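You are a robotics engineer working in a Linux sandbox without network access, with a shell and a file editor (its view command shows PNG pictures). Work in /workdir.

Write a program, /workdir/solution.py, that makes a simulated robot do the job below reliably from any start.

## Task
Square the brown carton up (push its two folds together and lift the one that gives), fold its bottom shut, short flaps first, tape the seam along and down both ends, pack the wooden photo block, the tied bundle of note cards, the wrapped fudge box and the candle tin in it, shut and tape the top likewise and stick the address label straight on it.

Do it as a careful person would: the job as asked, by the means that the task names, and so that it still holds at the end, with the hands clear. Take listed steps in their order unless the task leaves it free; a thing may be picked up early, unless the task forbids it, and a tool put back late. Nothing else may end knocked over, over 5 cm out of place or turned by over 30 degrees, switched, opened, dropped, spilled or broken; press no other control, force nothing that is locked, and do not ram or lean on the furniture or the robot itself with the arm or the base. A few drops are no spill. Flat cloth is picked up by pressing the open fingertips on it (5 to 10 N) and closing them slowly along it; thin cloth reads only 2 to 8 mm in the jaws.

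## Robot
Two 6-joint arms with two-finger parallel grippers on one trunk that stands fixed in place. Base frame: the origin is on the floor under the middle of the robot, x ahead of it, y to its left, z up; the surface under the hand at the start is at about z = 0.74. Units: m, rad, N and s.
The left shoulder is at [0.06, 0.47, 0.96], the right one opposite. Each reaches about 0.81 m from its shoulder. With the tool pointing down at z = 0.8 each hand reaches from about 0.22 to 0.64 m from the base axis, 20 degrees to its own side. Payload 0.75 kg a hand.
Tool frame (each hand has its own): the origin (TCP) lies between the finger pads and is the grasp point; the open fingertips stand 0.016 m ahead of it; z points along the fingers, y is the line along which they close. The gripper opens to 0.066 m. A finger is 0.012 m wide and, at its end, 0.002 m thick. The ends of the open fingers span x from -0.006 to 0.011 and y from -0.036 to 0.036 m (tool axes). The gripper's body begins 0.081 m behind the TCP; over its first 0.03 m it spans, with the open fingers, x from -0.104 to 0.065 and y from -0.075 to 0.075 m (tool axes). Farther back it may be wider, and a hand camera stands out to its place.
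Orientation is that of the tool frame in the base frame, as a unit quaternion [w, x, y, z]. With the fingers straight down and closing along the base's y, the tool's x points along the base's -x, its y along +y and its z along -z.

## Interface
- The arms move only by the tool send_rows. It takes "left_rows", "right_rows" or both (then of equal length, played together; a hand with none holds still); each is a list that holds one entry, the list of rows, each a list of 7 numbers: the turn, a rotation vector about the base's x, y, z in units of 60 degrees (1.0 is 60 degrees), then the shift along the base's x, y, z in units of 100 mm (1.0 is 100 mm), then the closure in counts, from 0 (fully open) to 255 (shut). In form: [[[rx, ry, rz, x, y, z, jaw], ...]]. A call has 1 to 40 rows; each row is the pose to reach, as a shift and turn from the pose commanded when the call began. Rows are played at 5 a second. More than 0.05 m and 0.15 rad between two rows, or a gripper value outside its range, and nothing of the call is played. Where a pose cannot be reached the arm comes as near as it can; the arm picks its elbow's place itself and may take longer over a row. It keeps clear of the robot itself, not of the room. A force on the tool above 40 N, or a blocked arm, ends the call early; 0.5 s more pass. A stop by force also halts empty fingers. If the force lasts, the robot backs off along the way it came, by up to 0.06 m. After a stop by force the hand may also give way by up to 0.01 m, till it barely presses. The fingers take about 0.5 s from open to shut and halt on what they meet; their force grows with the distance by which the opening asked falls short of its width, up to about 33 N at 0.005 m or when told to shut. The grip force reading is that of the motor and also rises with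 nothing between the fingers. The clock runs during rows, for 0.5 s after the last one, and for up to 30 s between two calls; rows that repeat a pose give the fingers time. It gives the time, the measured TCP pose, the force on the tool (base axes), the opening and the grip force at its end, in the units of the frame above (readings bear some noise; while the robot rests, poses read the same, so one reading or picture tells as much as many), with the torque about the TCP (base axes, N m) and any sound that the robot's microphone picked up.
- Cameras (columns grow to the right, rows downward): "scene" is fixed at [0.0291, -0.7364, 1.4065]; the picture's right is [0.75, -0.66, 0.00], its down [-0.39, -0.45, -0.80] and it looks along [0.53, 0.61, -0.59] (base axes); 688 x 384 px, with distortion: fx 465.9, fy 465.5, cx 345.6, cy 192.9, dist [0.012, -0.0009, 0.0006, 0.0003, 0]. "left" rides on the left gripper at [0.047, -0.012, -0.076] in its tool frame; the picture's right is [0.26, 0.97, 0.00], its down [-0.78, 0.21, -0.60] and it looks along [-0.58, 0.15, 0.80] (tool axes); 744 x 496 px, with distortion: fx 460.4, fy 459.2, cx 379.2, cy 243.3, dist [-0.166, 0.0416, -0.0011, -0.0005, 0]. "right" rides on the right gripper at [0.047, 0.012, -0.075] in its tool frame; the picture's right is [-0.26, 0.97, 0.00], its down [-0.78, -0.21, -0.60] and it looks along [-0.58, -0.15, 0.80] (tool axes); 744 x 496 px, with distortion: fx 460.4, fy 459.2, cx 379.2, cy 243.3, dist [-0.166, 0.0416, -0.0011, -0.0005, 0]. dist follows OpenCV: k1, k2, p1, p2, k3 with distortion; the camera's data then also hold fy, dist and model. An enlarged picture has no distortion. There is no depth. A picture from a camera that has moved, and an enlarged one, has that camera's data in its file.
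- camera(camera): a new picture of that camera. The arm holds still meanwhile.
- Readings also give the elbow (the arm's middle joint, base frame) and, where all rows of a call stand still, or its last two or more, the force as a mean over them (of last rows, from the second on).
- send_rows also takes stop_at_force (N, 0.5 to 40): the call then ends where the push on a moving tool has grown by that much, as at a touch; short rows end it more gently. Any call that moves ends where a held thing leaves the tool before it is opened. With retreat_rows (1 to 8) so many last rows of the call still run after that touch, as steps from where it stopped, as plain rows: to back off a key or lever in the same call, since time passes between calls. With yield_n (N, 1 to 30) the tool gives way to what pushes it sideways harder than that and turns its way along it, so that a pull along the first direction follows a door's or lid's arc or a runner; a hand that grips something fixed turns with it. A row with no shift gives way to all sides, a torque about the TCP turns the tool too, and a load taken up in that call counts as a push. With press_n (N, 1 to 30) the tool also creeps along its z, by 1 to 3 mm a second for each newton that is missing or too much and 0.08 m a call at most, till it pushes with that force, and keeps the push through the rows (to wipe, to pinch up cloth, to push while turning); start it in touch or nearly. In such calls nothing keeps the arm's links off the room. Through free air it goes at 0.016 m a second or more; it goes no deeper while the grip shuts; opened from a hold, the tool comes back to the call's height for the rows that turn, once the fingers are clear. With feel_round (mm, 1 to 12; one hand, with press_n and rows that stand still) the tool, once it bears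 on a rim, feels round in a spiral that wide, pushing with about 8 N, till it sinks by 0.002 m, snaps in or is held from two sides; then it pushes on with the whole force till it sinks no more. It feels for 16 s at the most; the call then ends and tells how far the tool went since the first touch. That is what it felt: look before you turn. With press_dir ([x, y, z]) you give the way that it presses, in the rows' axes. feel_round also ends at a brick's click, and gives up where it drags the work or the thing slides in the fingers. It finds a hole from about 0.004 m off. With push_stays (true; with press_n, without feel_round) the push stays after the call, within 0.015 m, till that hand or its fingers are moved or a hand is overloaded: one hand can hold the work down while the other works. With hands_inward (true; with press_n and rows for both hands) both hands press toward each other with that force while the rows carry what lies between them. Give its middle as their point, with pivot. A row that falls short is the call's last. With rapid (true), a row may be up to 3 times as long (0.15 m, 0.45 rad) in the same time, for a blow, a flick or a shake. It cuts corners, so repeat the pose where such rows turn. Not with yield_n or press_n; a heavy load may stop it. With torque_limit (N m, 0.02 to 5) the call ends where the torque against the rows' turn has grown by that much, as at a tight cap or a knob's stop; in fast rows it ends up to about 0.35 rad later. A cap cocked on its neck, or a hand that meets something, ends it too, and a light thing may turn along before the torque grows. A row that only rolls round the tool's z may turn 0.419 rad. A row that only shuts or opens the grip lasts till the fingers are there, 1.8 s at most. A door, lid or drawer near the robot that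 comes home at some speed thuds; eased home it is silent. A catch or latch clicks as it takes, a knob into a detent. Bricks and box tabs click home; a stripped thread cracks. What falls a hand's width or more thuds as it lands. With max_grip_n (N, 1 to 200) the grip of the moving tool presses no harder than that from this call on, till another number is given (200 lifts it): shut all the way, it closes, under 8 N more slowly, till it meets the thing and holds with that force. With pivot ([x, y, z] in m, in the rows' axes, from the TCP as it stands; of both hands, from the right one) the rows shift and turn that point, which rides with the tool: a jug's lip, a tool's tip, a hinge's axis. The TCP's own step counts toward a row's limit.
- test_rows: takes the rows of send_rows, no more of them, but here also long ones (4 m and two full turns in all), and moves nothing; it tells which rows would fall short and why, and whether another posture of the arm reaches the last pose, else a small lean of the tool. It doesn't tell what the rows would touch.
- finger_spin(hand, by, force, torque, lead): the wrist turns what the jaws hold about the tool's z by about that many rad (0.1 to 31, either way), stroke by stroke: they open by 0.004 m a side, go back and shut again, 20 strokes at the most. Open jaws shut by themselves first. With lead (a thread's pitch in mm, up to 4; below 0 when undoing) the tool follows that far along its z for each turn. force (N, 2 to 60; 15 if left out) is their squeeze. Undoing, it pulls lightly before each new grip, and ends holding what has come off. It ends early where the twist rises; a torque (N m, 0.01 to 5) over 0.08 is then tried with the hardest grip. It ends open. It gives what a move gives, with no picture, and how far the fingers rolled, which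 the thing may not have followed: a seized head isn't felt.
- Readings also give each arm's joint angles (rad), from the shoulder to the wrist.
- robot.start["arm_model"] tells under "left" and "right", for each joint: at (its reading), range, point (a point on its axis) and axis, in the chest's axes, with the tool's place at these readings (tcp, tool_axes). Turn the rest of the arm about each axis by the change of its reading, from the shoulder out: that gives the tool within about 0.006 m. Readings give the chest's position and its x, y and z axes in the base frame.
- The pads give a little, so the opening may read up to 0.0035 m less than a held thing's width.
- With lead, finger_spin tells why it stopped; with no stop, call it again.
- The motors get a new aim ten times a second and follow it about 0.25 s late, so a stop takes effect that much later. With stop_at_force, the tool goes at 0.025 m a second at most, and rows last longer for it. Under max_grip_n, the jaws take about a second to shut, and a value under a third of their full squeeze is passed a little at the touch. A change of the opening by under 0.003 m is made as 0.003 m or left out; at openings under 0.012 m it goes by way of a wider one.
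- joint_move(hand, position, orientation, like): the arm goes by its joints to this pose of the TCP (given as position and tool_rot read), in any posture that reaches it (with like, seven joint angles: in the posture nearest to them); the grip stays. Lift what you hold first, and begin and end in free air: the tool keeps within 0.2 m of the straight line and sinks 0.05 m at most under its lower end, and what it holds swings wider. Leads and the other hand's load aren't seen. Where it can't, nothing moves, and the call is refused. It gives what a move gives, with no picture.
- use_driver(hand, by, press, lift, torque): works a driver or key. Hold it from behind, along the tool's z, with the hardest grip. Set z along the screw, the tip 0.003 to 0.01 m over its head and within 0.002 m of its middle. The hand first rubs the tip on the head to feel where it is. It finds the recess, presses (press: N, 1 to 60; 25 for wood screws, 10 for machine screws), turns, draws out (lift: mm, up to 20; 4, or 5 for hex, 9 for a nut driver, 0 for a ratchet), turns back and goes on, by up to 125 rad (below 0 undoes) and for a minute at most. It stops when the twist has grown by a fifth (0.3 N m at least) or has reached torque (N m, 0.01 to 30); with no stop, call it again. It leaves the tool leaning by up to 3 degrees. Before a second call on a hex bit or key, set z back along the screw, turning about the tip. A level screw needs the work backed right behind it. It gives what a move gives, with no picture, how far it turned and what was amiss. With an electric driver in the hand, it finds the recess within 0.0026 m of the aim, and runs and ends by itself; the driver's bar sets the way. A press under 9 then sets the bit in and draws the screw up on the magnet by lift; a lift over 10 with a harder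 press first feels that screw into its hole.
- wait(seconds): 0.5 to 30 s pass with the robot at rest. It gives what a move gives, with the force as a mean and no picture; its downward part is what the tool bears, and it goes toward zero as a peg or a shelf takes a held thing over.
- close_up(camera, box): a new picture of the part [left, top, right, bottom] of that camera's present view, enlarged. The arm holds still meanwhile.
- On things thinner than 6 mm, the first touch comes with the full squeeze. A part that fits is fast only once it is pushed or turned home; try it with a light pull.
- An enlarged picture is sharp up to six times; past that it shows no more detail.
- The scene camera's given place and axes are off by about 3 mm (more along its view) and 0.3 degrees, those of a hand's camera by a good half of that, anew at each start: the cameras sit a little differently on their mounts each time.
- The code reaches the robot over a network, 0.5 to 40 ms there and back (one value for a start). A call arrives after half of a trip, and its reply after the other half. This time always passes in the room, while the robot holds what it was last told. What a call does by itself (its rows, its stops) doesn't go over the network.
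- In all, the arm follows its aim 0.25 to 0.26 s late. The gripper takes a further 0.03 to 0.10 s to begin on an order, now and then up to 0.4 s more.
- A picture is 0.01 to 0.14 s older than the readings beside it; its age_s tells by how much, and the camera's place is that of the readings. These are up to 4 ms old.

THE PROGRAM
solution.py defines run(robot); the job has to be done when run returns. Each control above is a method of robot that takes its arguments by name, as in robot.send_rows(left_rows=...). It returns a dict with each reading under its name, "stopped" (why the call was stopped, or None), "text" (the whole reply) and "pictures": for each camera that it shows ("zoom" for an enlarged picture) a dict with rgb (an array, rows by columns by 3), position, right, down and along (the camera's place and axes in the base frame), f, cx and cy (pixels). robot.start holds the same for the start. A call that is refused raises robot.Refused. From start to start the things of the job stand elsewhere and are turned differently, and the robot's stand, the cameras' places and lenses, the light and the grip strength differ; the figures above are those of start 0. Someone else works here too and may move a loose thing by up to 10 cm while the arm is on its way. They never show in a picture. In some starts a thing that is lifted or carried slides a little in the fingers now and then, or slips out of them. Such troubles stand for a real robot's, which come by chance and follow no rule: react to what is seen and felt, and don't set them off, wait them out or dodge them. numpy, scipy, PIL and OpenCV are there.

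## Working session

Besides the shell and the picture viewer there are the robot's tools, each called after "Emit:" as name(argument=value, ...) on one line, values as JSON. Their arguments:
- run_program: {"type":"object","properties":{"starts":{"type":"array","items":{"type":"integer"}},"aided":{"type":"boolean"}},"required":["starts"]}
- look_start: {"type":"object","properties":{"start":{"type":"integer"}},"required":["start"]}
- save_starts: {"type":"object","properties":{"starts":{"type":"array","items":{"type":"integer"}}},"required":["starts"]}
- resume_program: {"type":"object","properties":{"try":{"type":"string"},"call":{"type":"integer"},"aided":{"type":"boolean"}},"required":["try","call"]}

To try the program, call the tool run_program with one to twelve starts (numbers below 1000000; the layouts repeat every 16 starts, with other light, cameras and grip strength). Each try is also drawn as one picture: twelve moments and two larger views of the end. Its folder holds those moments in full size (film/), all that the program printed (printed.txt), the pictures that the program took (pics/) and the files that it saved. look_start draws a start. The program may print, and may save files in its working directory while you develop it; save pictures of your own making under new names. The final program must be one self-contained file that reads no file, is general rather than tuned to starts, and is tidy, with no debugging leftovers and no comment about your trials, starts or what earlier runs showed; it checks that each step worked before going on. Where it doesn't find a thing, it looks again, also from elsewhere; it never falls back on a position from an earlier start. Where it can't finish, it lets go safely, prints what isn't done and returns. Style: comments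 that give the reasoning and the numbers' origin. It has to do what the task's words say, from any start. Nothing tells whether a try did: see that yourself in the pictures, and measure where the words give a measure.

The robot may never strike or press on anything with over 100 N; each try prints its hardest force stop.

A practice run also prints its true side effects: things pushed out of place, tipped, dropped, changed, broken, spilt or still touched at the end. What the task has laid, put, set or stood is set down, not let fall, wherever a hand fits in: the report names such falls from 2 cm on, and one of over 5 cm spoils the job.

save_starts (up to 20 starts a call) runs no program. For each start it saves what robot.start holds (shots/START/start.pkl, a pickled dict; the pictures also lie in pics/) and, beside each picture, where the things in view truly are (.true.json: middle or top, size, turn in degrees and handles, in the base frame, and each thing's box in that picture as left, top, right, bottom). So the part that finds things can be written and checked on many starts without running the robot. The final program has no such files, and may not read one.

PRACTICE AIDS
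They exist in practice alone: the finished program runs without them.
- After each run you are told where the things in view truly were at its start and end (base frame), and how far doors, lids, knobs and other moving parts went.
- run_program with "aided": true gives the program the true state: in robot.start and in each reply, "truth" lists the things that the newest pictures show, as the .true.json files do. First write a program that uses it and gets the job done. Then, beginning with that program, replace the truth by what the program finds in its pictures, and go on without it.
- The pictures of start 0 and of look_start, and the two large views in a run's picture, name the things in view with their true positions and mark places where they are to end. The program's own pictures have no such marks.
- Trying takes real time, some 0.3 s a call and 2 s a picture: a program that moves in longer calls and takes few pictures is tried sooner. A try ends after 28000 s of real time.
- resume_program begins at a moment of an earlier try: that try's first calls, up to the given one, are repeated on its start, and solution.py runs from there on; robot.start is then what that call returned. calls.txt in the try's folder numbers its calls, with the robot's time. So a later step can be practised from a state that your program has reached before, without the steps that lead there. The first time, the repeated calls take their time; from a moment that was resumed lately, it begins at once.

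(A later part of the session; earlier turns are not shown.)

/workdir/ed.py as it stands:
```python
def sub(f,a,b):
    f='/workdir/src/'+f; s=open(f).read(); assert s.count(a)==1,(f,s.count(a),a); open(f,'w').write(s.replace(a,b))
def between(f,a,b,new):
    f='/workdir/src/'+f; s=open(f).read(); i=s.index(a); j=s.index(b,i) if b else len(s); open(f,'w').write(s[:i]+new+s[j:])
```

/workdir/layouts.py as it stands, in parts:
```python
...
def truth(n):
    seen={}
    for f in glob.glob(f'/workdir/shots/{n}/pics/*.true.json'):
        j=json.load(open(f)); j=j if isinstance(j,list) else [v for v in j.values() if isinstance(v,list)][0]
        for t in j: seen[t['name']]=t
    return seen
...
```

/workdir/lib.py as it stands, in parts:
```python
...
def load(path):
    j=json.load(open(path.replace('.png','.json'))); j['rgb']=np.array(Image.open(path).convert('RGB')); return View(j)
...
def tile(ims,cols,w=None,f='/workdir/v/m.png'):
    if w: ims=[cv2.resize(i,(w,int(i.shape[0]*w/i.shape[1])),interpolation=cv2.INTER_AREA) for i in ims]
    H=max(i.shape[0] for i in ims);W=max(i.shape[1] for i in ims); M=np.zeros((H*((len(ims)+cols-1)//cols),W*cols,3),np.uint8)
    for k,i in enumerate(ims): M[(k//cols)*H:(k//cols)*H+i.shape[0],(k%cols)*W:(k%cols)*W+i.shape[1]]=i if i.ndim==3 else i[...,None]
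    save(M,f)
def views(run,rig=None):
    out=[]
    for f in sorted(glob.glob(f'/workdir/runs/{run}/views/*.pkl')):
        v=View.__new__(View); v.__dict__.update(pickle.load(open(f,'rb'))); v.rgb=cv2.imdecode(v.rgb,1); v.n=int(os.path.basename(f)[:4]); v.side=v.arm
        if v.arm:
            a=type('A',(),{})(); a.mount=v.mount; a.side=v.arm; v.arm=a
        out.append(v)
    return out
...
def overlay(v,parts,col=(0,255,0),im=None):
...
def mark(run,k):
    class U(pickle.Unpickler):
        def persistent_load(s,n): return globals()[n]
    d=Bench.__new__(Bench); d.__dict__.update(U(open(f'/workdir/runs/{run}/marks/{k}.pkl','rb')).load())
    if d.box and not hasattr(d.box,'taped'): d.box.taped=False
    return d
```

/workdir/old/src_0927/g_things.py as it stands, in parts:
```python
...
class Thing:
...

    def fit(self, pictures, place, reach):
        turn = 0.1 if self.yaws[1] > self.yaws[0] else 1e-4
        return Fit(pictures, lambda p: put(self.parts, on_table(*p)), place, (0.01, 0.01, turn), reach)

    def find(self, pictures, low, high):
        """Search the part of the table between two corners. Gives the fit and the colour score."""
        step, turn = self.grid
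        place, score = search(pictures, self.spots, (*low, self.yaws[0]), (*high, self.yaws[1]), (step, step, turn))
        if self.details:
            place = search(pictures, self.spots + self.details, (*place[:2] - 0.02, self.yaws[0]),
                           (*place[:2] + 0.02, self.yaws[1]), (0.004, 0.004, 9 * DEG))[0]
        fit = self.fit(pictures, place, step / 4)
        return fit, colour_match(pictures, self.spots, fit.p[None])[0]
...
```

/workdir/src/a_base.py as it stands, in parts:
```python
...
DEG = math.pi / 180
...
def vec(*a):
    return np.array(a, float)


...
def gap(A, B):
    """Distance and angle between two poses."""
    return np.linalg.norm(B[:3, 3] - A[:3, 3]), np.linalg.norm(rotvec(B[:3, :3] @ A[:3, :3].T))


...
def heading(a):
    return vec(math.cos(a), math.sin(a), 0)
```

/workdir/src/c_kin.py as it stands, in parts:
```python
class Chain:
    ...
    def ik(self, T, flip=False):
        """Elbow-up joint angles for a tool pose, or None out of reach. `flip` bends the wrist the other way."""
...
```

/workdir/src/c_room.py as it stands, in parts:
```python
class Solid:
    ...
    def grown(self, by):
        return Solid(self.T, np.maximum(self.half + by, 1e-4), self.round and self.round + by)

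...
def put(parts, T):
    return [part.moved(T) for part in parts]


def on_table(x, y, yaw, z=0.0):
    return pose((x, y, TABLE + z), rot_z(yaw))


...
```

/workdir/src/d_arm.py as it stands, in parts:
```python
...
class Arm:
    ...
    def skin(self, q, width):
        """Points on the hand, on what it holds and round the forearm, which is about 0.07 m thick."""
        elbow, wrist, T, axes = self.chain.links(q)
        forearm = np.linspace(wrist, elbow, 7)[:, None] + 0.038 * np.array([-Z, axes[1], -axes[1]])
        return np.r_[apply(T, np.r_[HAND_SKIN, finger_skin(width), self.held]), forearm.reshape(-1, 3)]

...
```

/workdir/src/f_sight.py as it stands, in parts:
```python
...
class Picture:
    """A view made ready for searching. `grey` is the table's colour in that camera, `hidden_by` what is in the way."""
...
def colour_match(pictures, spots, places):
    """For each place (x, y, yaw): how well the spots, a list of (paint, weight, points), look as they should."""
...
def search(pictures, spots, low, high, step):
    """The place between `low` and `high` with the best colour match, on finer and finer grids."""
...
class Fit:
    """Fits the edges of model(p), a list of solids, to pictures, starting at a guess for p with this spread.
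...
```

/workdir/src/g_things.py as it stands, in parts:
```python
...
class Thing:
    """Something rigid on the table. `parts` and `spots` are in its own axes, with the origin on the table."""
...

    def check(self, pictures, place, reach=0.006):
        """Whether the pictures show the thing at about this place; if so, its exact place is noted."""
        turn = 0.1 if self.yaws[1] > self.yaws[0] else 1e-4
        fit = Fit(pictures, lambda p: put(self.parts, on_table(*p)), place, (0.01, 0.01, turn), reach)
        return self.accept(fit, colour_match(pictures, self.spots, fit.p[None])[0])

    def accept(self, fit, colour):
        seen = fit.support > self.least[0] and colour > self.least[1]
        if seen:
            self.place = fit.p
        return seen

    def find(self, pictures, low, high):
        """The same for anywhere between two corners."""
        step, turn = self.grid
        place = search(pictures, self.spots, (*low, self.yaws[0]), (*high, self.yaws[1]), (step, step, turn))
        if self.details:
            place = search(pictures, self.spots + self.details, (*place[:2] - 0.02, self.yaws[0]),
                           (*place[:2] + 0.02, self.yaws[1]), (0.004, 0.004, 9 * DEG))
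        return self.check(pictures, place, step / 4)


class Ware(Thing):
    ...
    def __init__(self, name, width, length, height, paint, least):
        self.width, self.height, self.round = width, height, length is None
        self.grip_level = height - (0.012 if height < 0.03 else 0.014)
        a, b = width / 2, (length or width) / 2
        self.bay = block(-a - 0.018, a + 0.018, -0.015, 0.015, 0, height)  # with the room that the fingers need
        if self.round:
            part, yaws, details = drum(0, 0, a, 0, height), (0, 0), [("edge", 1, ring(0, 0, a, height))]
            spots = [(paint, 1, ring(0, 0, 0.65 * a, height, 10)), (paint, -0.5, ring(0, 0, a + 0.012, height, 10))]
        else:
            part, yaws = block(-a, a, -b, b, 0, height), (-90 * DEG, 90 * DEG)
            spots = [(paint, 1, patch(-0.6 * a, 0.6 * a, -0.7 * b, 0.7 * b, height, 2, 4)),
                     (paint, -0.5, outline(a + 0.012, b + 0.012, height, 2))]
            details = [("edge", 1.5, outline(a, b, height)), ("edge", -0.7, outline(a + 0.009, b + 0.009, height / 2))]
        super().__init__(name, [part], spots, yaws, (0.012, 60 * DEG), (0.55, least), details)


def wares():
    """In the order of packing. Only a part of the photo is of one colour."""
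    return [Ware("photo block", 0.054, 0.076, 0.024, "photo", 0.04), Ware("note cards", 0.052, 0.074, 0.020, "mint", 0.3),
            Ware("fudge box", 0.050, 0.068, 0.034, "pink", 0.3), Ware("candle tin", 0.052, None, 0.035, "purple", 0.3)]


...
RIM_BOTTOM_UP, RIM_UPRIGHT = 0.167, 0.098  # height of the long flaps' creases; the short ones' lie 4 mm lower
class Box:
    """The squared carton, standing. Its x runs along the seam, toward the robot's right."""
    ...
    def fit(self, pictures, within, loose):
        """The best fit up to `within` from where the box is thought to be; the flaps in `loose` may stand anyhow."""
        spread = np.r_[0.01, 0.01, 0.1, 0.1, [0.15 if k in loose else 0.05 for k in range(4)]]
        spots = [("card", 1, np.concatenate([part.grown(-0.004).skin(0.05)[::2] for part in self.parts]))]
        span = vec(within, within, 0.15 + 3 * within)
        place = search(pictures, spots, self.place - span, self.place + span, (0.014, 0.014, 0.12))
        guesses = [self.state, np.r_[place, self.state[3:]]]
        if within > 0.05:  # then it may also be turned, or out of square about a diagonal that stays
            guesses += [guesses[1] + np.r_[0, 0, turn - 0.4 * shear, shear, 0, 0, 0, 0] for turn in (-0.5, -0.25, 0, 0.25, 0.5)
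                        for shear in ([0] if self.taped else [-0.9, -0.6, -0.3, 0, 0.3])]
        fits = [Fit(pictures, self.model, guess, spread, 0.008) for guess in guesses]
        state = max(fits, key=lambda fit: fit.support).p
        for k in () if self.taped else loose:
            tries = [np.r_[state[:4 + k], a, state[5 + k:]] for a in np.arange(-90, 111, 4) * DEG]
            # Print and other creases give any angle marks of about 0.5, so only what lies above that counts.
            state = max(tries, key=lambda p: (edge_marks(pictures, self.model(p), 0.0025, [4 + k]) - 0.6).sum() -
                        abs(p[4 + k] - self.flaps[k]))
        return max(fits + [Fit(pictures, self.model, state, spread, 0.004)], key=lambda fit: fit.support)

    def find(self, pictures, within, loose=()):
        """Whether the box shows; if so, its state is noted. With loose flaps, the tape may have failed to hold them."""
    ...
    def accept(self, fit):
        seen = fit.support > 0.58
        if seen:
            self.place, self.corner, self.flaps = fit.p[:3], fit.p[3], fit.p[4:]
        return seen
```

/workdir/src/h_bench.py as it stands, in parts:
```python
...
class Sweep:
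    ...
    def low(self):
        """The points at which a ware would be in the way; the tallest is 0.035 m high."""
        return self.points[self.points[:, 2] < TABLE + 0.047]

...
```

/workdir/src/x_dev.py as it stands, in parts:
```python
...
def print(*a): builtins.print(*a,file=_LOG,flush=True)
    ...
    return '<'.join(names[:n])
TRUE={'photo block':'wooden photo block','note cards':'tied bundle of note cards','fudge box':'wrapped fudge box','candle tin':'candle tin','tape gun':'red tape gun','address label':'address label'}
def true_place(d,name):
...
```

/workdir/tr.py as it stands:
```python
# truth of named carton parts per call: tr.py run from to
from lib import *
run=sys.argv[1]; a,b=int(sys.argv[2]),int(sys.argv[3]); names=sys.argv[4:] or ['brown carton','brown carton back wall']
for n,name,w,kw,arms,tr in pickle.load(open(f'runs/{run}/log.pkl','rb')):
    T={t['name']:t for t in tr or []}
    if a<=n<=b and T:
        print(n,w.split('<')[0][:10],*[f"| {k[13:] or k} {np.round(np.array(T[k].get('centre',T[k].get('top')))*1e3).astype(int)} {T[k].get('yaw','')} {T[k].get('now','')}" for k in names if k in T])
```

```bash
cd /workdir && cat src/c_kin.py src/c_room.py | sed -n 1,190p; grep -n -E "^(81[0-5])\b" runs/100_start48/calls.txt | cut -c1-300; cat > t7.py <<'E'
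from lib import *
d=mark('100_start48',14); L=pickle.load(open('runs/100_start48/log.pkl','rb'))
for n,name,w,kw,arms,tr in L:
    if 809<=n<=815:
        p,g,F,wd=arms[1]; print(n,d.right.chain.ik(p,False),d.right.chain.ik(g,False))
print(d.right.chain.low,d.right.chain.high)
E
python3 t7.py
```

```text
class Chain:
    """Kinematics of one arm. Joint signs are those of the right arm; the left one's rolls are mirrored."""

    def __init__(self, model, chest, side):
        pts = np.array(model["point"], float)
        self.shoulder = pts[1] + chest
        self.sign = vec(1, 1, 1, 1, 1, 1) if side == "right" else vec(-1, 1, 1, -1, 1, -1)
        self.upper = np.linalg.norm(pts[3] - pts[1])
        self.fore = np.linalg.norm(pts[5] - pts[3])
        self.hand = np.linalg.norm(np.array(model["tcp"]) - pts[5])
        self.crank = math.acos((pts[3] - pts[1])[2] / self.upper) - model["at"][1]
        limits = np.delete(np.array(model["range"], float), 2, 0)
        self.low, self.high = limits[:, 0], limits[:, 1]

    def links(self, q):
        """Elbow, wrist, the tool's pose and the six joint axes."""
        R1 = rot_z(q[0])
        elbow = self.shoulder + (R1 @ rot_y(q[1] + self.crank))[:, 2] * self.upper
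        R3 = R1 @ rot_y(q[1] + q[2])
        wrist = elbow + R3[:, 2] * self.fore
        R4 = R3 @ rot_z(q[3])
        R6 = R4 @ rot_y(q[4]) @ rot_z(q[5])
        axes = np.array([Z, R1[:, 1], R1[:, 1], R3[:, 2], R4[:, 1], R6[:, 2]])
        return elbow, wrist, pose(wrist + R6[:, 2] * self.hand, R6), axes

    def fk(self, q):
        return self.links(q)[2]

    def ik(self, T, flip=False):
        """Elbow-up joint angles for a tool pose, or None out of reach. `flip` bends the wrist the other way."""
        d = T[:3, 3] - T[:3, 2] * self.hand - self.shoulder
        q1, r, far = math.atan2(d[1], d[0]), math.hypot(d[0], d[1]), math.sqrt(d @ d)
        c = (far ** 2 - self.upper ** 2 - self.fore ** 2) / (2 * self.upper * self.fore)
        if abs(c) > 1:
            return None
        bend = math.acos(c)
        q2 = math.atan2(r, d[2]) - math.atan2(self.fore * math.sin(bend), self.upper + self.fore * c) - self.crank
        q3 = bend + self.crank
        W = (rot_z(q1) @ rot_y(q2 + q3)).T @ T[:3, :3]
        q4, q5, q6 = math.atan2(W[1, 2], W[0, 2]), math.acos(max(-1, min(1, W[2, 2]))), math.atan2(W[2, 1], -W[2, 0])
        return vec(q1, q2, q3, wrap(q4 + math.pi), -q5, wrap(q6 + math.pi)) if flip else vec(q1, q2, q3, q4, q5, q6)

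    def margin(self, q):
        """Smallest distance to a joint limit; a straight elbow and a straight wrist count as limits."""
        if q is None:
            return -1.0
        return min((q - self.low).min(), (self.high - q).min(), q[2] - self.crank - 0.2, abs(q[4]) - 0.15)

    def weight_torques(self, q, load=0.0, at=(0, 0, 0)):
        """Joint torques from gravity, with rough link masses for an arm of this size and a load in the hand."""
        elbow, wrist, T, axes = self.links(q)
        joints = np.array([self.shoulder, self.shoulder, elbow, wrist, wrist, wrist])
        lumps = [(0.8, 0.3 * self.shoulder + 0.7 * elbow, 2), (1.1, (elbow + wrist) / 2, 3),
                 (1.0, apply(T, (-0.008, 0, -0.125)), 6), (load, apply(T, at), 6)]
        torque = np.zeros(6)
        for mass, p, n in lumps:
            arm = p - joints[:n]
            torque[:n] += 9.81 * mass * (axes[:n, 1] * arm[:, 0] - axes[:n, 0] * arm[:, 1])
        return torque

    def push_torques(self, q, force, at):
        """Joint torques that exert `force` at the point `at` (tool axes)."""
        elbow, wrist, T, axes = self.links(q)
        joints = np.array([self.shoulder, self.shoulder, elbow, wrist, wrist, wrist])
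        return (axes * np.cross(apply(T, at) - joints, force)).sum(1)


class Solid:
    """A box with half sizes `half` at the pose T; `round_` rounds its upright edges, up to a cylinder."""

    def __init__(self, T, half, round_=0.0):
        self.T, self.half, self.round = T, np.array(half, float), round_

    def distance(self, points):
        q = np.abs((points - self.T[:3, 3]) @ self.T[:3, :3]) - self.half
        xy = q[:, :2] + self.round
        flat = np.linalg.norm(np.maximum(xy, 0), axis=1) + np.minimum(xy.max(1), 0) - self.round
        return np.hypot(np.maximum(flat, 0), np.maximum(q[:, 2], 0)) + np.minimum(np.maximum(flat, q[:, 2]), 0)

    def moved(self, T):
        return Solid(T @ self.T, self.half, self.round)

    def grown(self, by):
        return Solid(self.T, np.maximum(self.half + by, 1e-4), self.round and self.round + by)

    def skin(self, step=0.02):
        """Points on the surface."""
        grid = np.stack(np.meshgrid(*[np.linspace(-h, h, math.ceil(2 * h / step) + 1) for h in self.half]), -1)
        p = grid.reshape(-1, 3)
        p = p[(np.abs(p) > self.half - 1e-9).any(1)]
        core = np.clip(p[:, :2], self.round - self.half[:2], self.half[:2] - self.round)
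        out = p[:, :2] - core
        p[:, :2] = core + out * np.minimum(1, self.round / (np.linalg.norm(out, axis=1, keepdims=True) + 1e-9))
        return apply(self.T, p)

    def hides(self, eye, points):
        """Which of the points lie behind this solid, seen from `eye`."""
        a, d = apply(inv(self.T), eye), (points - eye) @ self.T[:3, :3] + 1e-12
        t = np.sort([(-self.half - a) / d, (self.half - a) / d], axis=0)
        near, far = t[0].max(1), np.minimum(t[1].min(1), 1)
        hit = (near < far) & (far > 0)
        if self.round:
            hit &= self.distance(eye + (points - eye) * ((near + far) / 2)[:, None]) < 0
        return hit

    def edges(self, eye, step):
        """The edges that face `eye`, cut into pieces: both ends of each piece, in own axes."""
        e, h = apply(inv(self.T), eye), self.half
        lines = []
        if self.round:
            a = np.linspace(0, 2 * math.pi, max(12, round(2 * math.pi * h[0] / step)) + 1)
            rim = np.c_[np.cos(a), np.sin(a), 0 * a] * h[0]
            for s in (-1, 1):
                ends = rim + Z * s * h[2]
                lines += [(p, q) for p, q in zip(ends, ends[1:]) if s * e[2] > h[2] or (e - p)[:2] @ p[:2] > 0]
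                side = h[0] * heading(math.atan2(e[1], e[0]) + s * math.acos(min(1, h[0] / math.hypot(e[0], e[1]))))
                lines.append((side - Z * h[2], side + Z * h[2]))
        else:
            for k, s, t in itertools.product(range(3), (-1, 1), (-1, 1)):
                i, j = (k + 1) % 3, (k + 2) % 3
                if h[k] > 0.004 and (s * e[i] > h[i] or t * e[j] > h[j]):
                    lines.append(np.roll([(-1, s, t), (1, s, t)], k, axis=1) * h)
        cuts = [np.linspace(p, q, max(1, round(np.linalg.norm(q - p) / step)) + 1) for p, q in lines]
        return np.concatenate([np.stack([c[:-1], c[1:]], 1) for c in cuts] or [np.zeros((0, 2, 3))])


def block(x0, x1, y0, y1, z0, z1):
    return Solid(pose(vec(x0 + x1, y0 + y1, z0 + z1) / 2), vec(x1 - x0, y1 - y0, z1 - z0) / 2)


def drum(x, y, radius, z0, z1):
    return Solid(pose(vec(x, y, (z0 + z1) / 2)), (radius, radius, (z1 - z0) / 2), radius)


def rod(a, b, half):
    return Solid(pose((a + b) / 2, aim(b - a, Y + 0.1 * X)), (half, half, np.linalg.norm(b - a) / 2 + half / 2))


def put(parts, T):
    return [part.moved(T) for part in parts]


def on_table(x, y, yaw, z=0.0):
    return pose((x, y, TABLE + z), rot_z(yaw))


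def place_of(T):
    return vec(T[0, 3], T[1, 3], math.atan2(T[1, 0], T[0, 0]))


def spread_out(p, places):
    """A thing's points p as they lie at each of many places (x, y, yaw)."""
    c, s = np.cos(places[:, 2:]), np.sin(places[:, 2:])
    return np.stack(np.broadcast_arrays(places[:, :1] + c * p[:, 0] - s * p[:, 1],
                                        places[:, 1:2] + s * p[:, 0] + c * p[:, 1], TABLE + p[:, 2]), -1)


TIP = 0.016  # the fingertips stand this far ahead of the TCP
# A finger in sections: distance behind its tip, half width along the tool's x, thickness along y.
FINGER = [(0.0, 0.006, 0.002), (0.068, 0.028, 0.028), (0.09, 0.02, 0.03)]
# The rest of the hand in tool axes, from the data sheet's bounds: finger rail, hand camera, bracket, motors.
HAND = [block(-0.02, 0.02, -0.075, 0.075, -0.102, -0.076), block(0.028, 0.065, -0.026, 0.026, -0.097, -0.064),
        block(-0.104, -0.062, -0.022, 0.022, -0.14, -0.095), block(-0.07, 0.0, -0.022, 0.022, -0.16, -0.125),
        block(-0.028, 0.028, -0.032, 0.032, -0.22, -0.1)]
HAND_SKIN = np.concatenate([part.skin(0.025) for part in HAND])


@functools.lru_cache(maxsize=64)
def finger_skin(width, beyond=0.0):
    """Points on both fingers in tool axes, from `beyond` behind the tips on."""
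    back, half, thick = np.transpose(FINGER)
    return np.array([(s * np.interp(b, back, half), side * (width / 2 + t * np.interp(b, back, thick)), TIP - b)
                     for b in (0.0, 0.01, 0.02, 0.035, 0.05, 0.068, 0.09) if b >= beyond
                     for s in (-1, 0, 1) for t in (0, 1) for side in (-1, 1)])


def clearance(points, solids, enough=0.05):
    """How near the points come to the solids; any distance over `enough` counts as that."""
    low, high = points.min(0, initial=math.inf), points.max(0, initial=-math.inf)
    for solid in solids:
        size = np.abs(solid.T[:3, :3]) @ solid.half
        if np.maximum(low - solid.T[:3, 3] - size, solid.T[:3, 3] - size - high).max() < max(enough, 0):
            enough = min(enough, solid.distance(points).min())
    return enough
810:810 1993.5 s send_rows
811:811 2002.2 s send_rows
812:812 2003.7 s send_rows
813:813 2004.5 s joint_move
814:814 2011.0 s send_rows
815:815 2011.9 s send_rows
809 [ 0.3877  0.1139  2.1229  0.2473  0.9167 -1.7625] [ 0.4016  0.1126  2.1236  0.2423  0.9194 -1.7176]
810 [ 0.3871  0.0139  2.0366  0.2229  1.0977 -1.7213] [ 0.4016  0.0102  2.0393  0.2156  1.1013 -1.6677]
811 [-0.6146 -1.0891  2.6403  1.0498  1.4607  0.9526] [-0.8419 -1.3406  2.7805  1.2412  1.5457  1.5801]
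812 [-0.8623 -1.3125  2.768   1.2261  1.5749  1.4686] [-0.8419 -1.3406  2.7805  1.2412  1.5457  1.5801]
813 [-0.8625 -1.3142  2.7701  1.2284  1.5722  1.4708] [-0.8623 -1.3125  2.768   1.2261  1.5749  1.4686]
815 [-0.4698 -0.3964  1.9691 -0.0068  1.5819 -0.462 ] [-0.4821 -0.4034  1.9739 -0.      1.5712 -0.4821]
[-3.0543 -1.8151  0.0349 -3.0543 -1.8326 -3.0543] [3.0543 1.2217 3.1067 3.0543 2.1991 3.0543]
```

```bash
cd /workdir && grep -h "out of reach" runs/0[6-9]*/out.txt runs/1*/out.txt | cut -c1-260 | sort | uniq | head -20; cat > t7.py <<'E'
from lib import *
d=mark('100_start48',14); R=collections.defaultdict(list)
for f in glob.glob('runs/100_*/log.pkl')+glob.glob('runs/090_*/log.pkl'):
  for n,name,w,kw,arms,tr in pickle.load(open(f,'rb')):
    for a,(p,g,F,wd) in zip(d.arms,arms):
        q=a.chain.ik(g,False)
        if q is not None and q[1]<-1.0 and name=='send_rows': R[a.side,w].append((round(q[1],2),round(q[2],2),round(q[0],2),round(gap(p,g)[1],2)))
for k,v in R.items(): print(k,len(v),*[tuple(map(float,x)) for x in sorted(set(v))[:3]])
E
python3 t7.py
```

```text
[812] ! ["right hand out of reach, approached as far as the arm can: row 5 (row 5: the arm would meet the robot's body; short by 0.001 m and 0.052 rad)"] @ view<see_box
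[812] RETRY: a move ended early: out of reach
('right', 'view<see_box<open_carton') 20 (-1.1, 2.52, -0.23, 0.0) (-1.1, 2.52, -0.23, 0.01) (-1.1, 2.52, -0.23, 0.02)
('right', 'park<pull_box<bring_to_work') 7 (-1.1, 2.52, -0.23, 0.0) (-1.1, 2.52, 0.11, 0.01) (-1.09, 2.51, -0.22, 0.0)
('right', 'view<see_box<pack') 40 (-1.12, 2.75, 0.05, 0.01) (-1.09, 2.74, -0.1, 0.01) (-1.09, 2.74, -0.08, 0.02)
('right', 'park<pick_up<move_ware') 2 (-1.09, 2.53, -0.23, 0.0)
('right', 'view<see_box<slide_box') 16 (-1.33, 2.78, -0.71, 0.04) (-1.26, 2.77, 0.98, 0.01) (-1.25, 2.77, 0.97, 0.01)
('right', 'view<see_box<label_once') 12 (-1.34, 2.78, -0.84, 0.09) (-1.34, 2.78, -0.84, 0.67) (-1.25, 2.77, 1.01, 0.01)
('right', 'park<steps') 2 (-1.08, 2.75, -0.19, 0.01) (-1.07, 2.74, 1.33, 0.01)
('right', 'view<see_box<pull_box') 3 (-1.1, 2.75, -0.06, 0.01)
('right', 'clamp<slide_box<label_once') 2 (-1.01, 2.73, 1.14, 0.0)
('right', 'park<pick_up<pack') 1 (-1.03, 2.75, -0.1, 0.01)
```

```bash
cd /workdir && grep -E "held thing left|slipped" runs/0[6-9]*/out.txt runs/1*/out.txt | grep -v RETRY.*ended | cut -c6-260 | sed 's/the held thing left the tool; the commanded pose is now the measured one//'; for r in 100_start48 100_start53; do grep -n -A12 "held thing left" runs/$r/out.txt | cut -c1-200; done
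```

```text
082_start34/out.txt:[107] ! ['stopped in row 3 (left hand): '] @ move_ware<move_aside
082_start39/out.txt:[117] ! ['stopped in row 3 (left hand): '] @ pick_up<move_ware
088_start44/out.txt:[258] ! ['stopped in row 24 (right hand): '] @ move_gun<take_gun
088_start44/out.txt:[258] FAILED Failed('a move ended early: stopped in row 24 (right hand): ') ['take_gun:2090', 'move_gun:2098', 'play:518', 'check:530']
090_start39/out.txt:[904] ! ['stopped in row 23 (right hand): '] @ move_gun<return_gun
090_start44/out.txt:[136] ! ['stopped in row 7 (left hand): '] @ move_ware<move_aside
090_start46/out.txt:[105] ! ['stopped in row 3 (left hand): '] @ pick_up<move_ware
099_start37/out.txt:[232] RETRY: the tape gun has slipped from the fingers
100_start48/out.txt:[273] ! ['stopped in row 19 (right hand): '] @ move_gun<return_gun
100_start48/out.txt:[576] ! ['stopped in row 3 (right hand): '] @ pick_up<pack
100_start48/out.txt:[577] ! ['stopped (right hand): '] @ jump<regain
100_start53/out.txt:[782] ! ['stopped in row 24 (right hand): '] @ move_gun<return_gun
100_start55/out.txt:[104] ! ['stopped in row 12 (left hand): '] @ move_ware<move_aside
100_start62/out.txt:[104] ! ['stopped in row 1 (left hand): '] @ move_ware<move_aside
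47:[273] ! ['stopped in row 19 (right hand): the held thing left the tool; the commanded pose is now the measured one'] @ move_gun<return_gun
48:[273] RETRY: a move ended early: stopped in row 19 (right hand): the held thing left the tool; the commanded pose is now the measured one
49-[280]   saw tape gun [ 0.54  -0.443 63.504] sup 0.82 col 2.50 err [ 0.7 -4.8] -0.5 @find<seek<fetch_gun
50-[290]   saw tape gun [ 0.624 -0.656 -4.58 ] sup 0.92 col 2.47 err [-5.5 -4.4] -0.6 @find<seek<fetch_gun
51-[295]   saw box [ 0.354 -0.095] [-49.  91.  90.  90.  90.  90.] sup 0.82 err [0.3 1. ] 0.7 | bb=90 fb=90 lb=90 lw=90 rb=90 @find<see_box<check_tape
52-[301] spy  [  0.354  -0.096 -50.   ] bb=90 fb=90 lb=90 lw=90 rb=90
53-   tape_seam done, cpu 41
54-== mark 8 call 301 t 812
55-[317]   saw box [ 0.375 -0.198] [-91.  91.  90.  90.  90.  90.] sup 0.85 err [ 1.6 -0.9] 1.0 | bb=90 fb=90 lb=90 lw=90 rb=90 @find<see_box<slide_box
56-[320]   saw photo block [0.383 0.141 1.09 ] sup 0.90 col 0.57 err [ 2.3 -0.9] 0.1 @confirm<pick_up<move_ware
57-[325]   left holds photo block w=0.0534
58-[357]   saw box [ 0.372 -0.198] [-90.  90.  -0.  -0.   1.  -1.] sup 0.83 err [1.4 0.2] -0.5 | bb=90 fb=90 lb=90 lw=90 rb=90 @find<see_box<turn_over
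59-[358] spy  [  0.371  -0.198 -90.   ] bb=90 fb=90 lb=90 lw=90 rb=90
60-   turn_over done, cpu 10
--
86:[576] ! ['stopped in row 3 (right hand): the held thing left the tool; the commanded pose is now the measured one'] @ pick_up<pack
87:[576] RETRY: a move ended early: stopped in row 3 (right hand): the held thing left the tool; the commanded pose is now the measured one
88:[577] ! ['stopped (right hand): the held thing left the tool; the commanded pose is now the measured one'] @ jump<regain
89-[581]   saw candle tin [0.287 0.071 0.   ] sup 0.81 col 0.87 err [0.7 1.9] 69.0 @find<seek<find_fallen
90-[586]   saw box [ 0.391 -0.269] [-51.  90.  -0.  -0. -62. -62.] sup 0.82 err [ 1.3 -0.7] -0.6 | bb=90 bt=-61 fb=90 ft=-61 lb=90 lw=90 rb=90 @find<see_box<pack
91-[590]   saw candle tin [0.287 0.069 0.   ] sup 0.89 col 0.86 err [1.  0.2] 69.0 @confirm<pick_up<pack
92-[595]   right holds candle tin w=0.051
93-[610] spy  [  0.39   -0.268 -50.   ] bb=90 bt=-61 fb=90 ft=-61 lb=90 lw=90 rb=90
94-   pack_all done, cpu 24
95-== mark 11 call 610 t 1467
96-[623]   saw box [ 0.364 -0.1  ] [-50.  90.  -1.   1. -63. -62.] sup 0.86 err [2.1 0.3] 0.0 | bb=90 bt=-61 fb=90 ft=-61 lb=90 lw=90 rb=90 @find<see_box<pull_box
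97-[624] spy  [  0.362  -0.1   -50.   ] bb=90 bt=-61 fb=90 ft=-61 lb=90 lw=90 rb=90
98-   bring_to_work done, cpu 2
99-== mark 12 call 624 t 1493
100-[641]   saw box [ 0.362 -0.101] [-51.  90.  89.  92. -62. -61.] sup 0.89 err [ 1.3 -0.7] -0.0 | bb=90 bt=-61 fb=90 ft=-61 lb=90 lt=87 lw=90 rb=90 rt=88 @find<see_box<fold_short_flaps
108:[782] ! ['stopped in row 24 (right hand): the held thing left the tool; the commanded pose is now the measured one'] @ move_gun<return_gun
109:[782] RETRY: a move ended early: stopped in row 24 (right hand): the held thing left the tool; the commanded pose is now the measured one
110-[789]   saw tape gun [ 0.601 -0.444 74.509] sup 0.62 col 2.10 err [ 25.2 -24.4] -14.5 @find<seek<fetch_gun
111-[798]   saw tape gun [ 0.638 -0.534  2.689] sup 0.91 col 2.59 err [-5.4 -8.1] -1.3 @find<seek<fetch_gun
112-[803]   saw box [ 0.383 -0.101] [-44.  92.  90.  90.  90.  90.] sup 0.83 err [ 1.1 -2.3] -0.4 | bb=90 bt=90 fb=90 ft=90 lb=90 lt=90 lw=89 rb=90 rt=90 @find<see_box<check_tape
113-[809] spy  [  0.382  -0.099 -44.   ] bb=90 bt=90 fb=90 ft=90 lb=90 lt=90 lw=89 rb=90 rt=90
114-   tape_seam done, cpu 41
115-== mark 14 call 809 t 2040
116-[814]   saw address label [  0.572   0.132 -13.97 ] sup 0.95 col 1.11 err [ 1.9 -2.5] -1.0 @confirm<take_label<label_once
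117-[862]   saw box [ 0.383 -0.101] [-44.  92.  90.  90.  90.  90.] sup 0.75 err [ 1.5 -2.7] -0.1 | bb=90 bt=90 fb=90 ft=90 lb=90 lt=90 lw=89 rb=90 rt=90 @find<see_box<label_once
118-[862]   saw stuck label [  0.384  -0.1   -46.701] sup 0.92 col 0.98 @find<label_once<stick_label
119-[863] spy  [  0.382  -0.098 -44.   ] bb=90 bt=90 fb=90 ft=90 lb=90 lt=90 lw=89 rb=90 rt=90
120-   stick_label done, cpu 4
121-== mark 15 call 863 t 2146
```

```bash
cd /workdir && python3 tr.py 088_start44 255 270 'red tape gun' | tail -5;  python3 tr.py 090_start39 900 930 'red tape gun' | awk 'NF>2'| head -12; python3 tr.py 100_start53 780 790 'red tape gun' | awk 'NF>2'; python3 tr.py 100_start48 271 281 'red tape gun' | awk 'NF>2'; python3 tr.py 099_start37 228 250 'red tape gun' | awk 'NF>2'|head; cat ex/e58.py
```

```text
255 take_gun | red tape gun [ 495 -604  770] 4.0 
256 move_gun | red tape gun [ 422 -546  771] 53.0 
257 move_gun | red tape gun [ 352 -552  884] 97.0 
258 move_gun | red tape gun [ 450 -342  767] 83.0 
900 park | red tape gun [ 269   27 1018] -61.0 
901 park | red tape gun [ 269   27 1019] -61.0 
902 roll_tape | red tape gun [ 364  -85 1062] -177.0 
903 return_gun | red tape gun [ 523 -270  934] 177.0 
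904 move_gun | red tape gun [ 516 -472  769] 88.0 
780 roll_tape | red tape gun [ 368  -98 1066] 152.0 
781 return_gun | red tape gun [ 549 -271  934] 133.0 
782 move_gun | red tape gun [ 526 -564  769] 89.0 
783 jump | red tape gun [ 526 -564  769] 89.0 
784 jump | red tape gun [ 526 -564  769] 89.0 
787 view | red tape gun [ 526 -564  769] 89.0 
788 view | red tape gun [ 526 -564  769] 89.0 
789 view | red tape gun [ 526 -564  769] 89.0 
790 park | red tape gun [ 526 -564  769] 89.0 
271 return_gun | red tape gun [ 515 -285  994] 47.0 
272 move_gun | red tape gun [ 364 -541  887] 102.0 
273 move_gun | red tape gun [ 433 -548  769] 64.0 
274 jump | red tape gun [ 433 -548  769] 64.0 
275 jump | red tape gun [ 433 -548  769] 64.0 
278 view | red tape gun [ 433 -548  769] 64.0 
279 view | red tape gun [ 433 -548  769] 64.0 
280 view | red tape gun [ 433 -548  769] 64.0 
281 park | red tape gun [ 433 -548  769] 64.0 
228 move_gun | red tape gun [ 401 -458  883] 99.0 
229 move_gun | red tape gun [ 446 -407  958] 155.0 
230 dropping | red tape gun [ 440 -318  803] 31.0 
231 dropping | red tape gun [ 379 -270  767] 32.0 
232 spy | red tape gun [ 379 -270  767] 32.0 
235 view | red tape gun [ 379 -270  767] 32.0 
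236 view | red tape gun [ 379 -270  767] 32.0 
237 view | red tape gun [ 379 -270  767] 32.0 
238 view | red tape gun [ 379 -270  767] 32.0 
239 view | red tape gun [ 379 -270  767] 32.0 
RESUME=[('090_start37',7)]
def main(d,L,R):
    global move_gun
    mg=move_gun
    def dropping(bench,stations):
        global move_gun
        move_gun=mg
        mg(bench,range(1,34)); bench.grip(R,OPEN); bench.call('wait',seconds=1); bench.spy()
        R.width=0; bench.check({'text':'','stopped':None})
    move_gun=dropping
    steps(d,8)
```

```bash
cd /workdir && cp -r src old/src_100 && cat > /tmp/e1.py <<'E'
from ed import *
# wares: several starts for the fit, higher bar
between('g_things.py','    def check(self, pictures, place, reach=0.006):','    def accept(self, fit, colour):','''    def check(self, pictures, *guesses, reach=0.006):
        """Whether the pictures show the thing at about one of these places; if so, its exact place is noted."""
        turn = 0.1 if self.yaws[1] > self.yaws[0] else 1e-4
        fits = [Fit(pictures, lambda p: put(self.parts, on_table(*p)), guess, (0.01, 0.01, turn), reach) for guess in guesses]
        fit = max(fits, key=lambda fit: fit.support)
        return self.accept(fit, colour_match(pictures, self.spots, fit.p[None])[0])

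''')
sub('g_things.py','''        return self.check(pictures, place, step / 4)
''','''        return self.check(pictures, *self.look_alikes(place), reach=step / 4)

    def look_alikes(self, place):
        return [place]
''')
sub('g_things.py','''(0.012, 60 * DEG), (0.55, least), details)
''','''(0.012, 60 * DEG), (0.63, least), details)

    def look_alikes(self, place):
        """A picture printed on it may pass for an edge, and its long side for its short one."""
        steps = [0 * X] + [0.012 * heading(place[2] + k * 90 * DEG) for k in range(4)]
        return [place + step + turn * DEG * Z for step in steps for turn in ([0] if self.round else [0, 90])]
''')
sub('g_things.py','''        fits = [Fit(pictures, self.model, guess, spread, 0.008) for guess in guesses]
''','''            guesses += [guesses[1] + np.r_[far * heading(place[2]), np.zeros(5)] for far in (-0.06, -0.04, -0.02, 0.02, 0.04, 0.06)]
        fits = [Fit(pictures, self.model, guess, spread, 0.008) for guess in guesses]
''')
sub('c_kin.py','''        self.low, self.high = limits[:, 0], limits[:, 1]
''','''        self.low, self.high = limits[:, 0], limits[:, 1]
        self.low[1] = max(self.low[1], -1.25)  # leaning farther back, the folded arm would meet the robot's body
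''')
E
python3 /tmp/e1.py; cat ed.py; cat > t8.py <<'E'
from lib import *
def pics(run,ns,hid=()):
    return [Picture(v,v.grey if v.grey is not None else G[v.side],hid) for v in views(run) if v.n in ns and v.arm]
for run,ns in (('100_start62',[131]),('100_start62',[153])):
    w=wares()[0]; t=time.time(); P=pics(run,ns); print(w.find(P,vec(0.29,0.03),vec(0.39,0.13)),w.place*(1,1,1/DEG),time.time()-t)
for run in ('100_start62','100_start63'):
    d=mark(run,1); V=[v for v in views(run) if v.arm and 'survey' in v.where and v.n<=55 and 'calib' not in v.where]; P=[Picture(v,d.grey[v.side]) for v in V]
    w=wares()[0]; t=time.time(); print(len(P),w.find(P,(d.front,-0.25),(0.64,d.edge)),w.place,time.time()-t)
for ns in ([317,319],[317,319,321],[340,342,344]):
    P=pics('100_start57',ns); b=Box((0.356,-0.001,-49*DEG),RIM_BOTTOM_UP,[90]*4); b.taped=True; t=time.time(); f=b.fit(P,0.12,()); print(len(P),f.p[:3],f.support,time.time()-t)
E
export OMP_NUM_THREADS=1 OPENBLAS_NUM_THREADS=1; python3 t8.py
```

```text
def sub(f,a,b):
    f='/workdir/src/'+f; s=open(f).read(); assert s.count(a)==1,(f,s.count(a),a); open(f,'w').write(s.replace(a,b))
def between(f,a,b,new):
    f='/workdir/src/'+f; s=open(f).read(); i=s.index(a); j=s.index(b,i) if b else len(s); open(f,'w').write(s[:i]+new+s[j:])
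True [  0.3203   0.0783 -33.6096] 0.6074414253234863Traceback (most recent call last):
  File "/workdir/t8.py", line 5, in <module>
    w=wares()[0]; t=time.time(); P=pics(run,ns); print(w.find(P,vec(0.29,0.03),vec(0.39,0.13)),w.place*(1,1,1/DEG),time.time()-t)
                                                                                               ~~~~~~~^~~~~~~~~~~~
TypeError: can't multiply sequence by non-int of type 'NoneType'
```

```bash
cd /workdir && export OMP_NUM_THREADS=1 OPENBLAS_NUM_THREADS=1; cat > t9.py <<'E'
from lib import *
ims=[]
for run,n,pl in (('100_start62',131,(0.3203,0.0783,-33.6*DEG)),('100_start62',153,(0.3203,0.0783,-33.6*DEG))):
    v=[v for v in views(run) if v.n==n][0]; P=[Picture(v,v.grey)]; w=wares()[0]
    print(v.truth['wooden photo block'])
    def acc(fit,col): print(n,fit.p*(1,1,1/DEG),fit.support,col)
    w.accept=acc; w.find(P,vec(0.29,0.03),vec(0.39,0.13)); w.check(P,pl)
    ims.append(overlay(v,put(w.parts,on_table(*pl))))
tile(ims,2)
E
python3 t9.py
```

```text
{'name': 'wooden photo block', 'centre': [0.321, 0.079, 0.752], 'size': [0.054, 0.076, 0.024], 'yaw': 146.0, 'tilt': 0, 'foot_top_z': [0.74, 0.764]}
131 [  0.3203   0.0783 -33.6096] 0.9090909090909091 0.5262376006946416
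131 [  0.3203   0.0783 -33.5736] 0.9090909090909091 0.5198563805880592
{'name': 'wooden photo block', 'centre': [0.321, 0.078, 0.752], 'size': [0.054, 0.076, 0.024], 'yaw': 146.0, 'tilt': 0, 'foot_top_z': [0.74, 0.764]}
153 [  0.3265   0.0727 -34.4281] 0.6247891882168795 0.46580229391334516
153 [  0.3205   0.0769 -34.2966] 0.9090909090909091 0.5000742071364206
```

View /workdir/v/m.png

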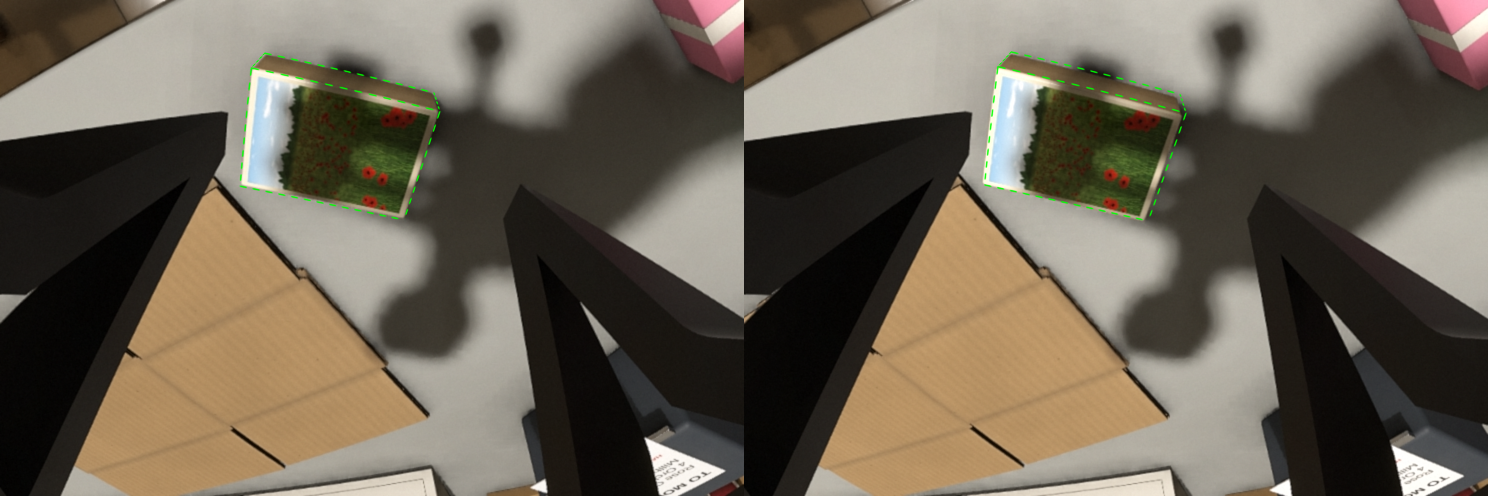

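```bash
cd /workdir && export OMP_NUM_THREADS=1 OPENBLAS_NUM_THREADS=1; cat > /tmp/e1.py <<'E'
from ed import *
between('g_things.py','    def check(self, pictures, *guesses','    def accept(self, fit, colour):','''    def fit(self, pictures, place, reach):
        turn = 0.1 if self.yaws[1] > self.yaws[0] else 1e-4
        return Fit(pictures, lambda p: put(self.parts, on_table(*p)), place, (0.01, 0.01, turn), reach)

    def check(self, pictures, place, reach=0.006):
        """Whether the pictures show the thing at about this place; if so, its exact place is noted."""
        fit = self.fit(pictures, place, reach)
        return self.accept(fit, colour_match(pictures, self.spots, fit.p[None])[0])

''')
sub('g_things.py','''        return self.check(pictures, *self.look_alikes(place), reach=step / 4)

    def look_alikes(self, place):
        return [place]
''','''        return self.check(pictures, place, step / 4)
''')
between('g_things.py','    def look_alikes(self, place):','def wares():','''    def fit(self, pictures, place, reach):
        """Print on it may pass for an edge, and a long side for a short one, so a poor fit is tried from round about."""
        fit = super().fit(pictures, place, reach)
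        for step in (0.014, 0.007):
            if fit.support < 0.8:
                guesses = [fit.p + step * heading(fit.p[2] + way * DEG) + turn * DEG * Z
                           for way in range(0, 360, 90) for turn in ([0] if self.round else [0, 90])]
                fit = max([fit] + [Thing.fit(self, pictures, guess, 0.004) for guess in guesses], key=lambda f: f.support)
        return fit


''')
E
python3 /tmp/e1.py; python3 t8.py
```

```text
True [  0.3203   0.0783 -33.6096] 0.4282193183898926
True [  0.3205   0.0769 -34.313 ] 0.6156628131866455
7 True [ 0.3193  0.0779 -0.5911] 0.6146764755249023
7 True [0.3315 0.0668 1.4092] 0.5312724113464355
2 [ 0.2645  0.1113 -0.832 ] 0.4002760208310634 0.7045471668243408
3 [ 0.2645  0.1112 -0.8328] 0.44236121580763443 2.0160677433013916
3 [ 0.2791  0.0959 -0.8282] 0.569395267259034 1.723801612854004
```

```bash
cd /workdir && export OMP_NUM_THREADS=1 OPENBLAS_NUM_THREADS=1; cat > t9.py <<'E'
from lib import *
V=[v for v in views('100_start57') if v.n in (317,319,321,342,344,346)]; print([v.n for v in V])
b=Box((0.304,0.069,-48*DEG),RIM_BOTTOM_UP,[90]*4); b.taped=True
for S in (V[:3],V[3:]):
    P=[Picture(v,v.grey) for v in S]; f=Fit(P,b.model,b.state,np.r_[.01,.01,.1,.1,[.05]*4],0.008); print(f.p[:3],f.support)
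    spots = [("card", 1, np.concatenate([part.grown(-0.004).skin(0.05)[::2] for part in b.parts]))]
    span=vec(.12,.12,.5); pl=vec(0.356,0,-49*DEG); print(search(P,spots,pl-span,pl+span,(0.014,0.014,0.12)))
tile([overlay(v,b.solids) for v in V],3,600)
E
python3 t9.py
```

```text
[317, 319, 321, 342, 344, 346]
[ 0.3033  0.0686 -0.8312] 0.8540383402701338
[ 0.2565  0.105  -1.2585]
[ 0.304   0.0689 -0.8262] 0.7679563247314646
[ 0.3066  0.0728 -0.81  ]
```

View /workdir/v/m.png

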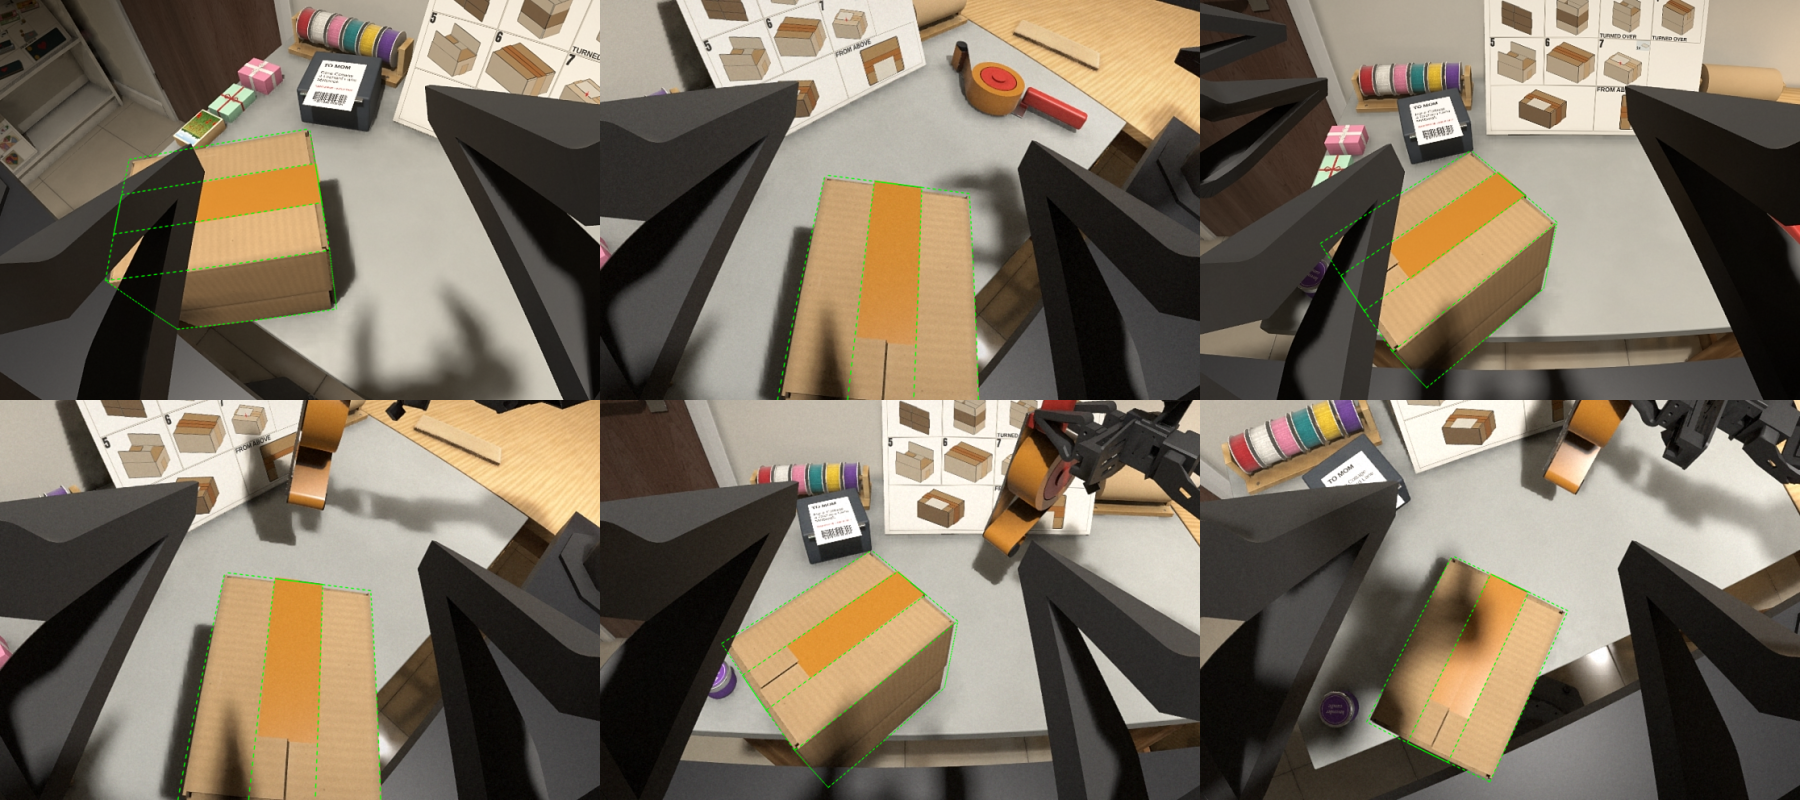

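```bash
cd /workdir && export OMP_NUM_THREADS=1 OPENBLAS_NUM_THREADS=1; cat > /tmp/e1.py <<'E'
from ed import *
sub('g_things.py','''            guesses += [guesses[1] + np.r_[far * heading(place[2]), np.zeros(5)] for far in (-0.06, -0.04, -0.02, 0.02, 0.04, 0.06)]
        fits = [Fit(pictures, self.model, guess, spread, 0.008) for guess in guesses]
        state = max(fits, key=lambda fit: fit.support).p
''','''        fits = [Fit(pictures, self.model, guess, spread, 0.008) for guess in guesses]
        best = max(fits, key=lambda fit: fit.support)
        if best.support < 0.7:  # most of its edges fit as well if it is shifted along the seam
            fits += [Fit(pictures, self.model, best.p + np.r_[far * heading(best.p[2]), np.zeros(5)], spread, 0.008)
                     for far in (-0.06, -0.04, -0.02, 0.02, 0.04, 0.06)]
        state = max(fits, key=lambda fit: fit.support).p
''')
E
python3 /tmp/e1.py; python3 t8.py | tail -3; grep -h "box \[" runs/100_start*/out.txt | grep -E "bt=90" | sed -E 's/.*(saw|NOT) box.*sup ([0-9.]+) err (\[[^]]*\]).*@(.*)/\2 \1 \3 \4/' | sort | head -14; grep -n "box \[" runs/100_start52/out.txt | tail -8 | cut -c1-120
```

```text
2 [ 0.3036  0.0685 -0.8332] 0.8879730254710683 0.7076132297515869
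3 [ 0.3031  0.0688 -0.8297] 0.8620773510524071 1.2942476272583008
3 [ 0.3038  0.0691 -0.8287] 0.7485878397747896 1.1972315311431885
0.57 NOT [ -4. -37.] find<see_box<label_once
0.57 NOT [ -8.1 -41.1] find<see_box<slide_box
0.59 saw [ -4.9 -36.5] find<see_box<label_once
0.64 saw [ -8.8 -40.9] find<see_box<slide_box
0.65 saw [ -10.5 -128.4] find<see_box<slide_box
0.66 saw [-0.5  1.2] find<see_box<label_once
0.70 saw [  -7.5 -127.2] find<see_box<label_once
0.75 saw [ 1.5 -2.7] find<see_box<label_once
0.75 saw [ 8.6 -6.9] find<see_box<check_tape
0.75 saw [0.4 0.7] find<see_box<slide_box
0.77 saw [-0.6  0.9] find<see_box<slide_box
0.77 saw [11.1 -9.7] find<see_box<lay_tape
0.78 saw [ 11.  -10.5] find<see_box<check_tape
0.78 saw [ 3.1 -5.1] find<see_box<check_tape
97:[674]   saw box [ 0.372 -0.082] [-46.  91.  87.  90.  47.  50.] sup 0.91 err [ 4.3 -1.7] 0.0 | bb=90 bt=47 fb=90 ft=4
103:[691]   saw box [ 0.372 -0.083] [-46.  91.  87.  91.  48.  50.] sup 0.93 err [ 4.2 -2.6] 0.0 | bb=90 bt=47 fb=90 ft=
110:[746]   saw box [ 0.377 -0.087] [-45.  91.  90.  90.  90.  90.] sup 0.75 err [ 8.6 -6.9] 0.9 | bb=90 bt=90 fb=90 ft=
114:[768]   saw box [ 0.345 -0.181] [-75.  91.  90.  90.  90.  90.] sup 0.79 err [ 3.2 -3.3] -0.0 | bb=90 bt=90 fb=90 ft
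115:[783]   NOT box [ 0.335 -0.218] [-92.  91.  90.  90.  90.  90.] sup 0.57 err [ -8.1 -41.1] -15.9 | bb=90 bt=90 fb=90
116:[785]   saw box [ 0.334 -0.218] [-92.  91.  90.  90.  90.  90.] sup 0.64 err [ -8.8 -40.9] -15.9 | bb=90 bt=90 fb=90
118:[840]   NOT box [ 0.339 -0.214] [-91.  91.  90.  90.  90.  90.] sup 0.57 err [ -4. -37.] -15.0 | bb=90 bt=90 fb=90 f
119:[842]   saw box [ 0.338 -0.213] [-91.  91.  90.  90.  90.  90.] sup 0.59 err [ -4.9 -36.5] -15.3 | bb=90 bt=90 fb=90
```

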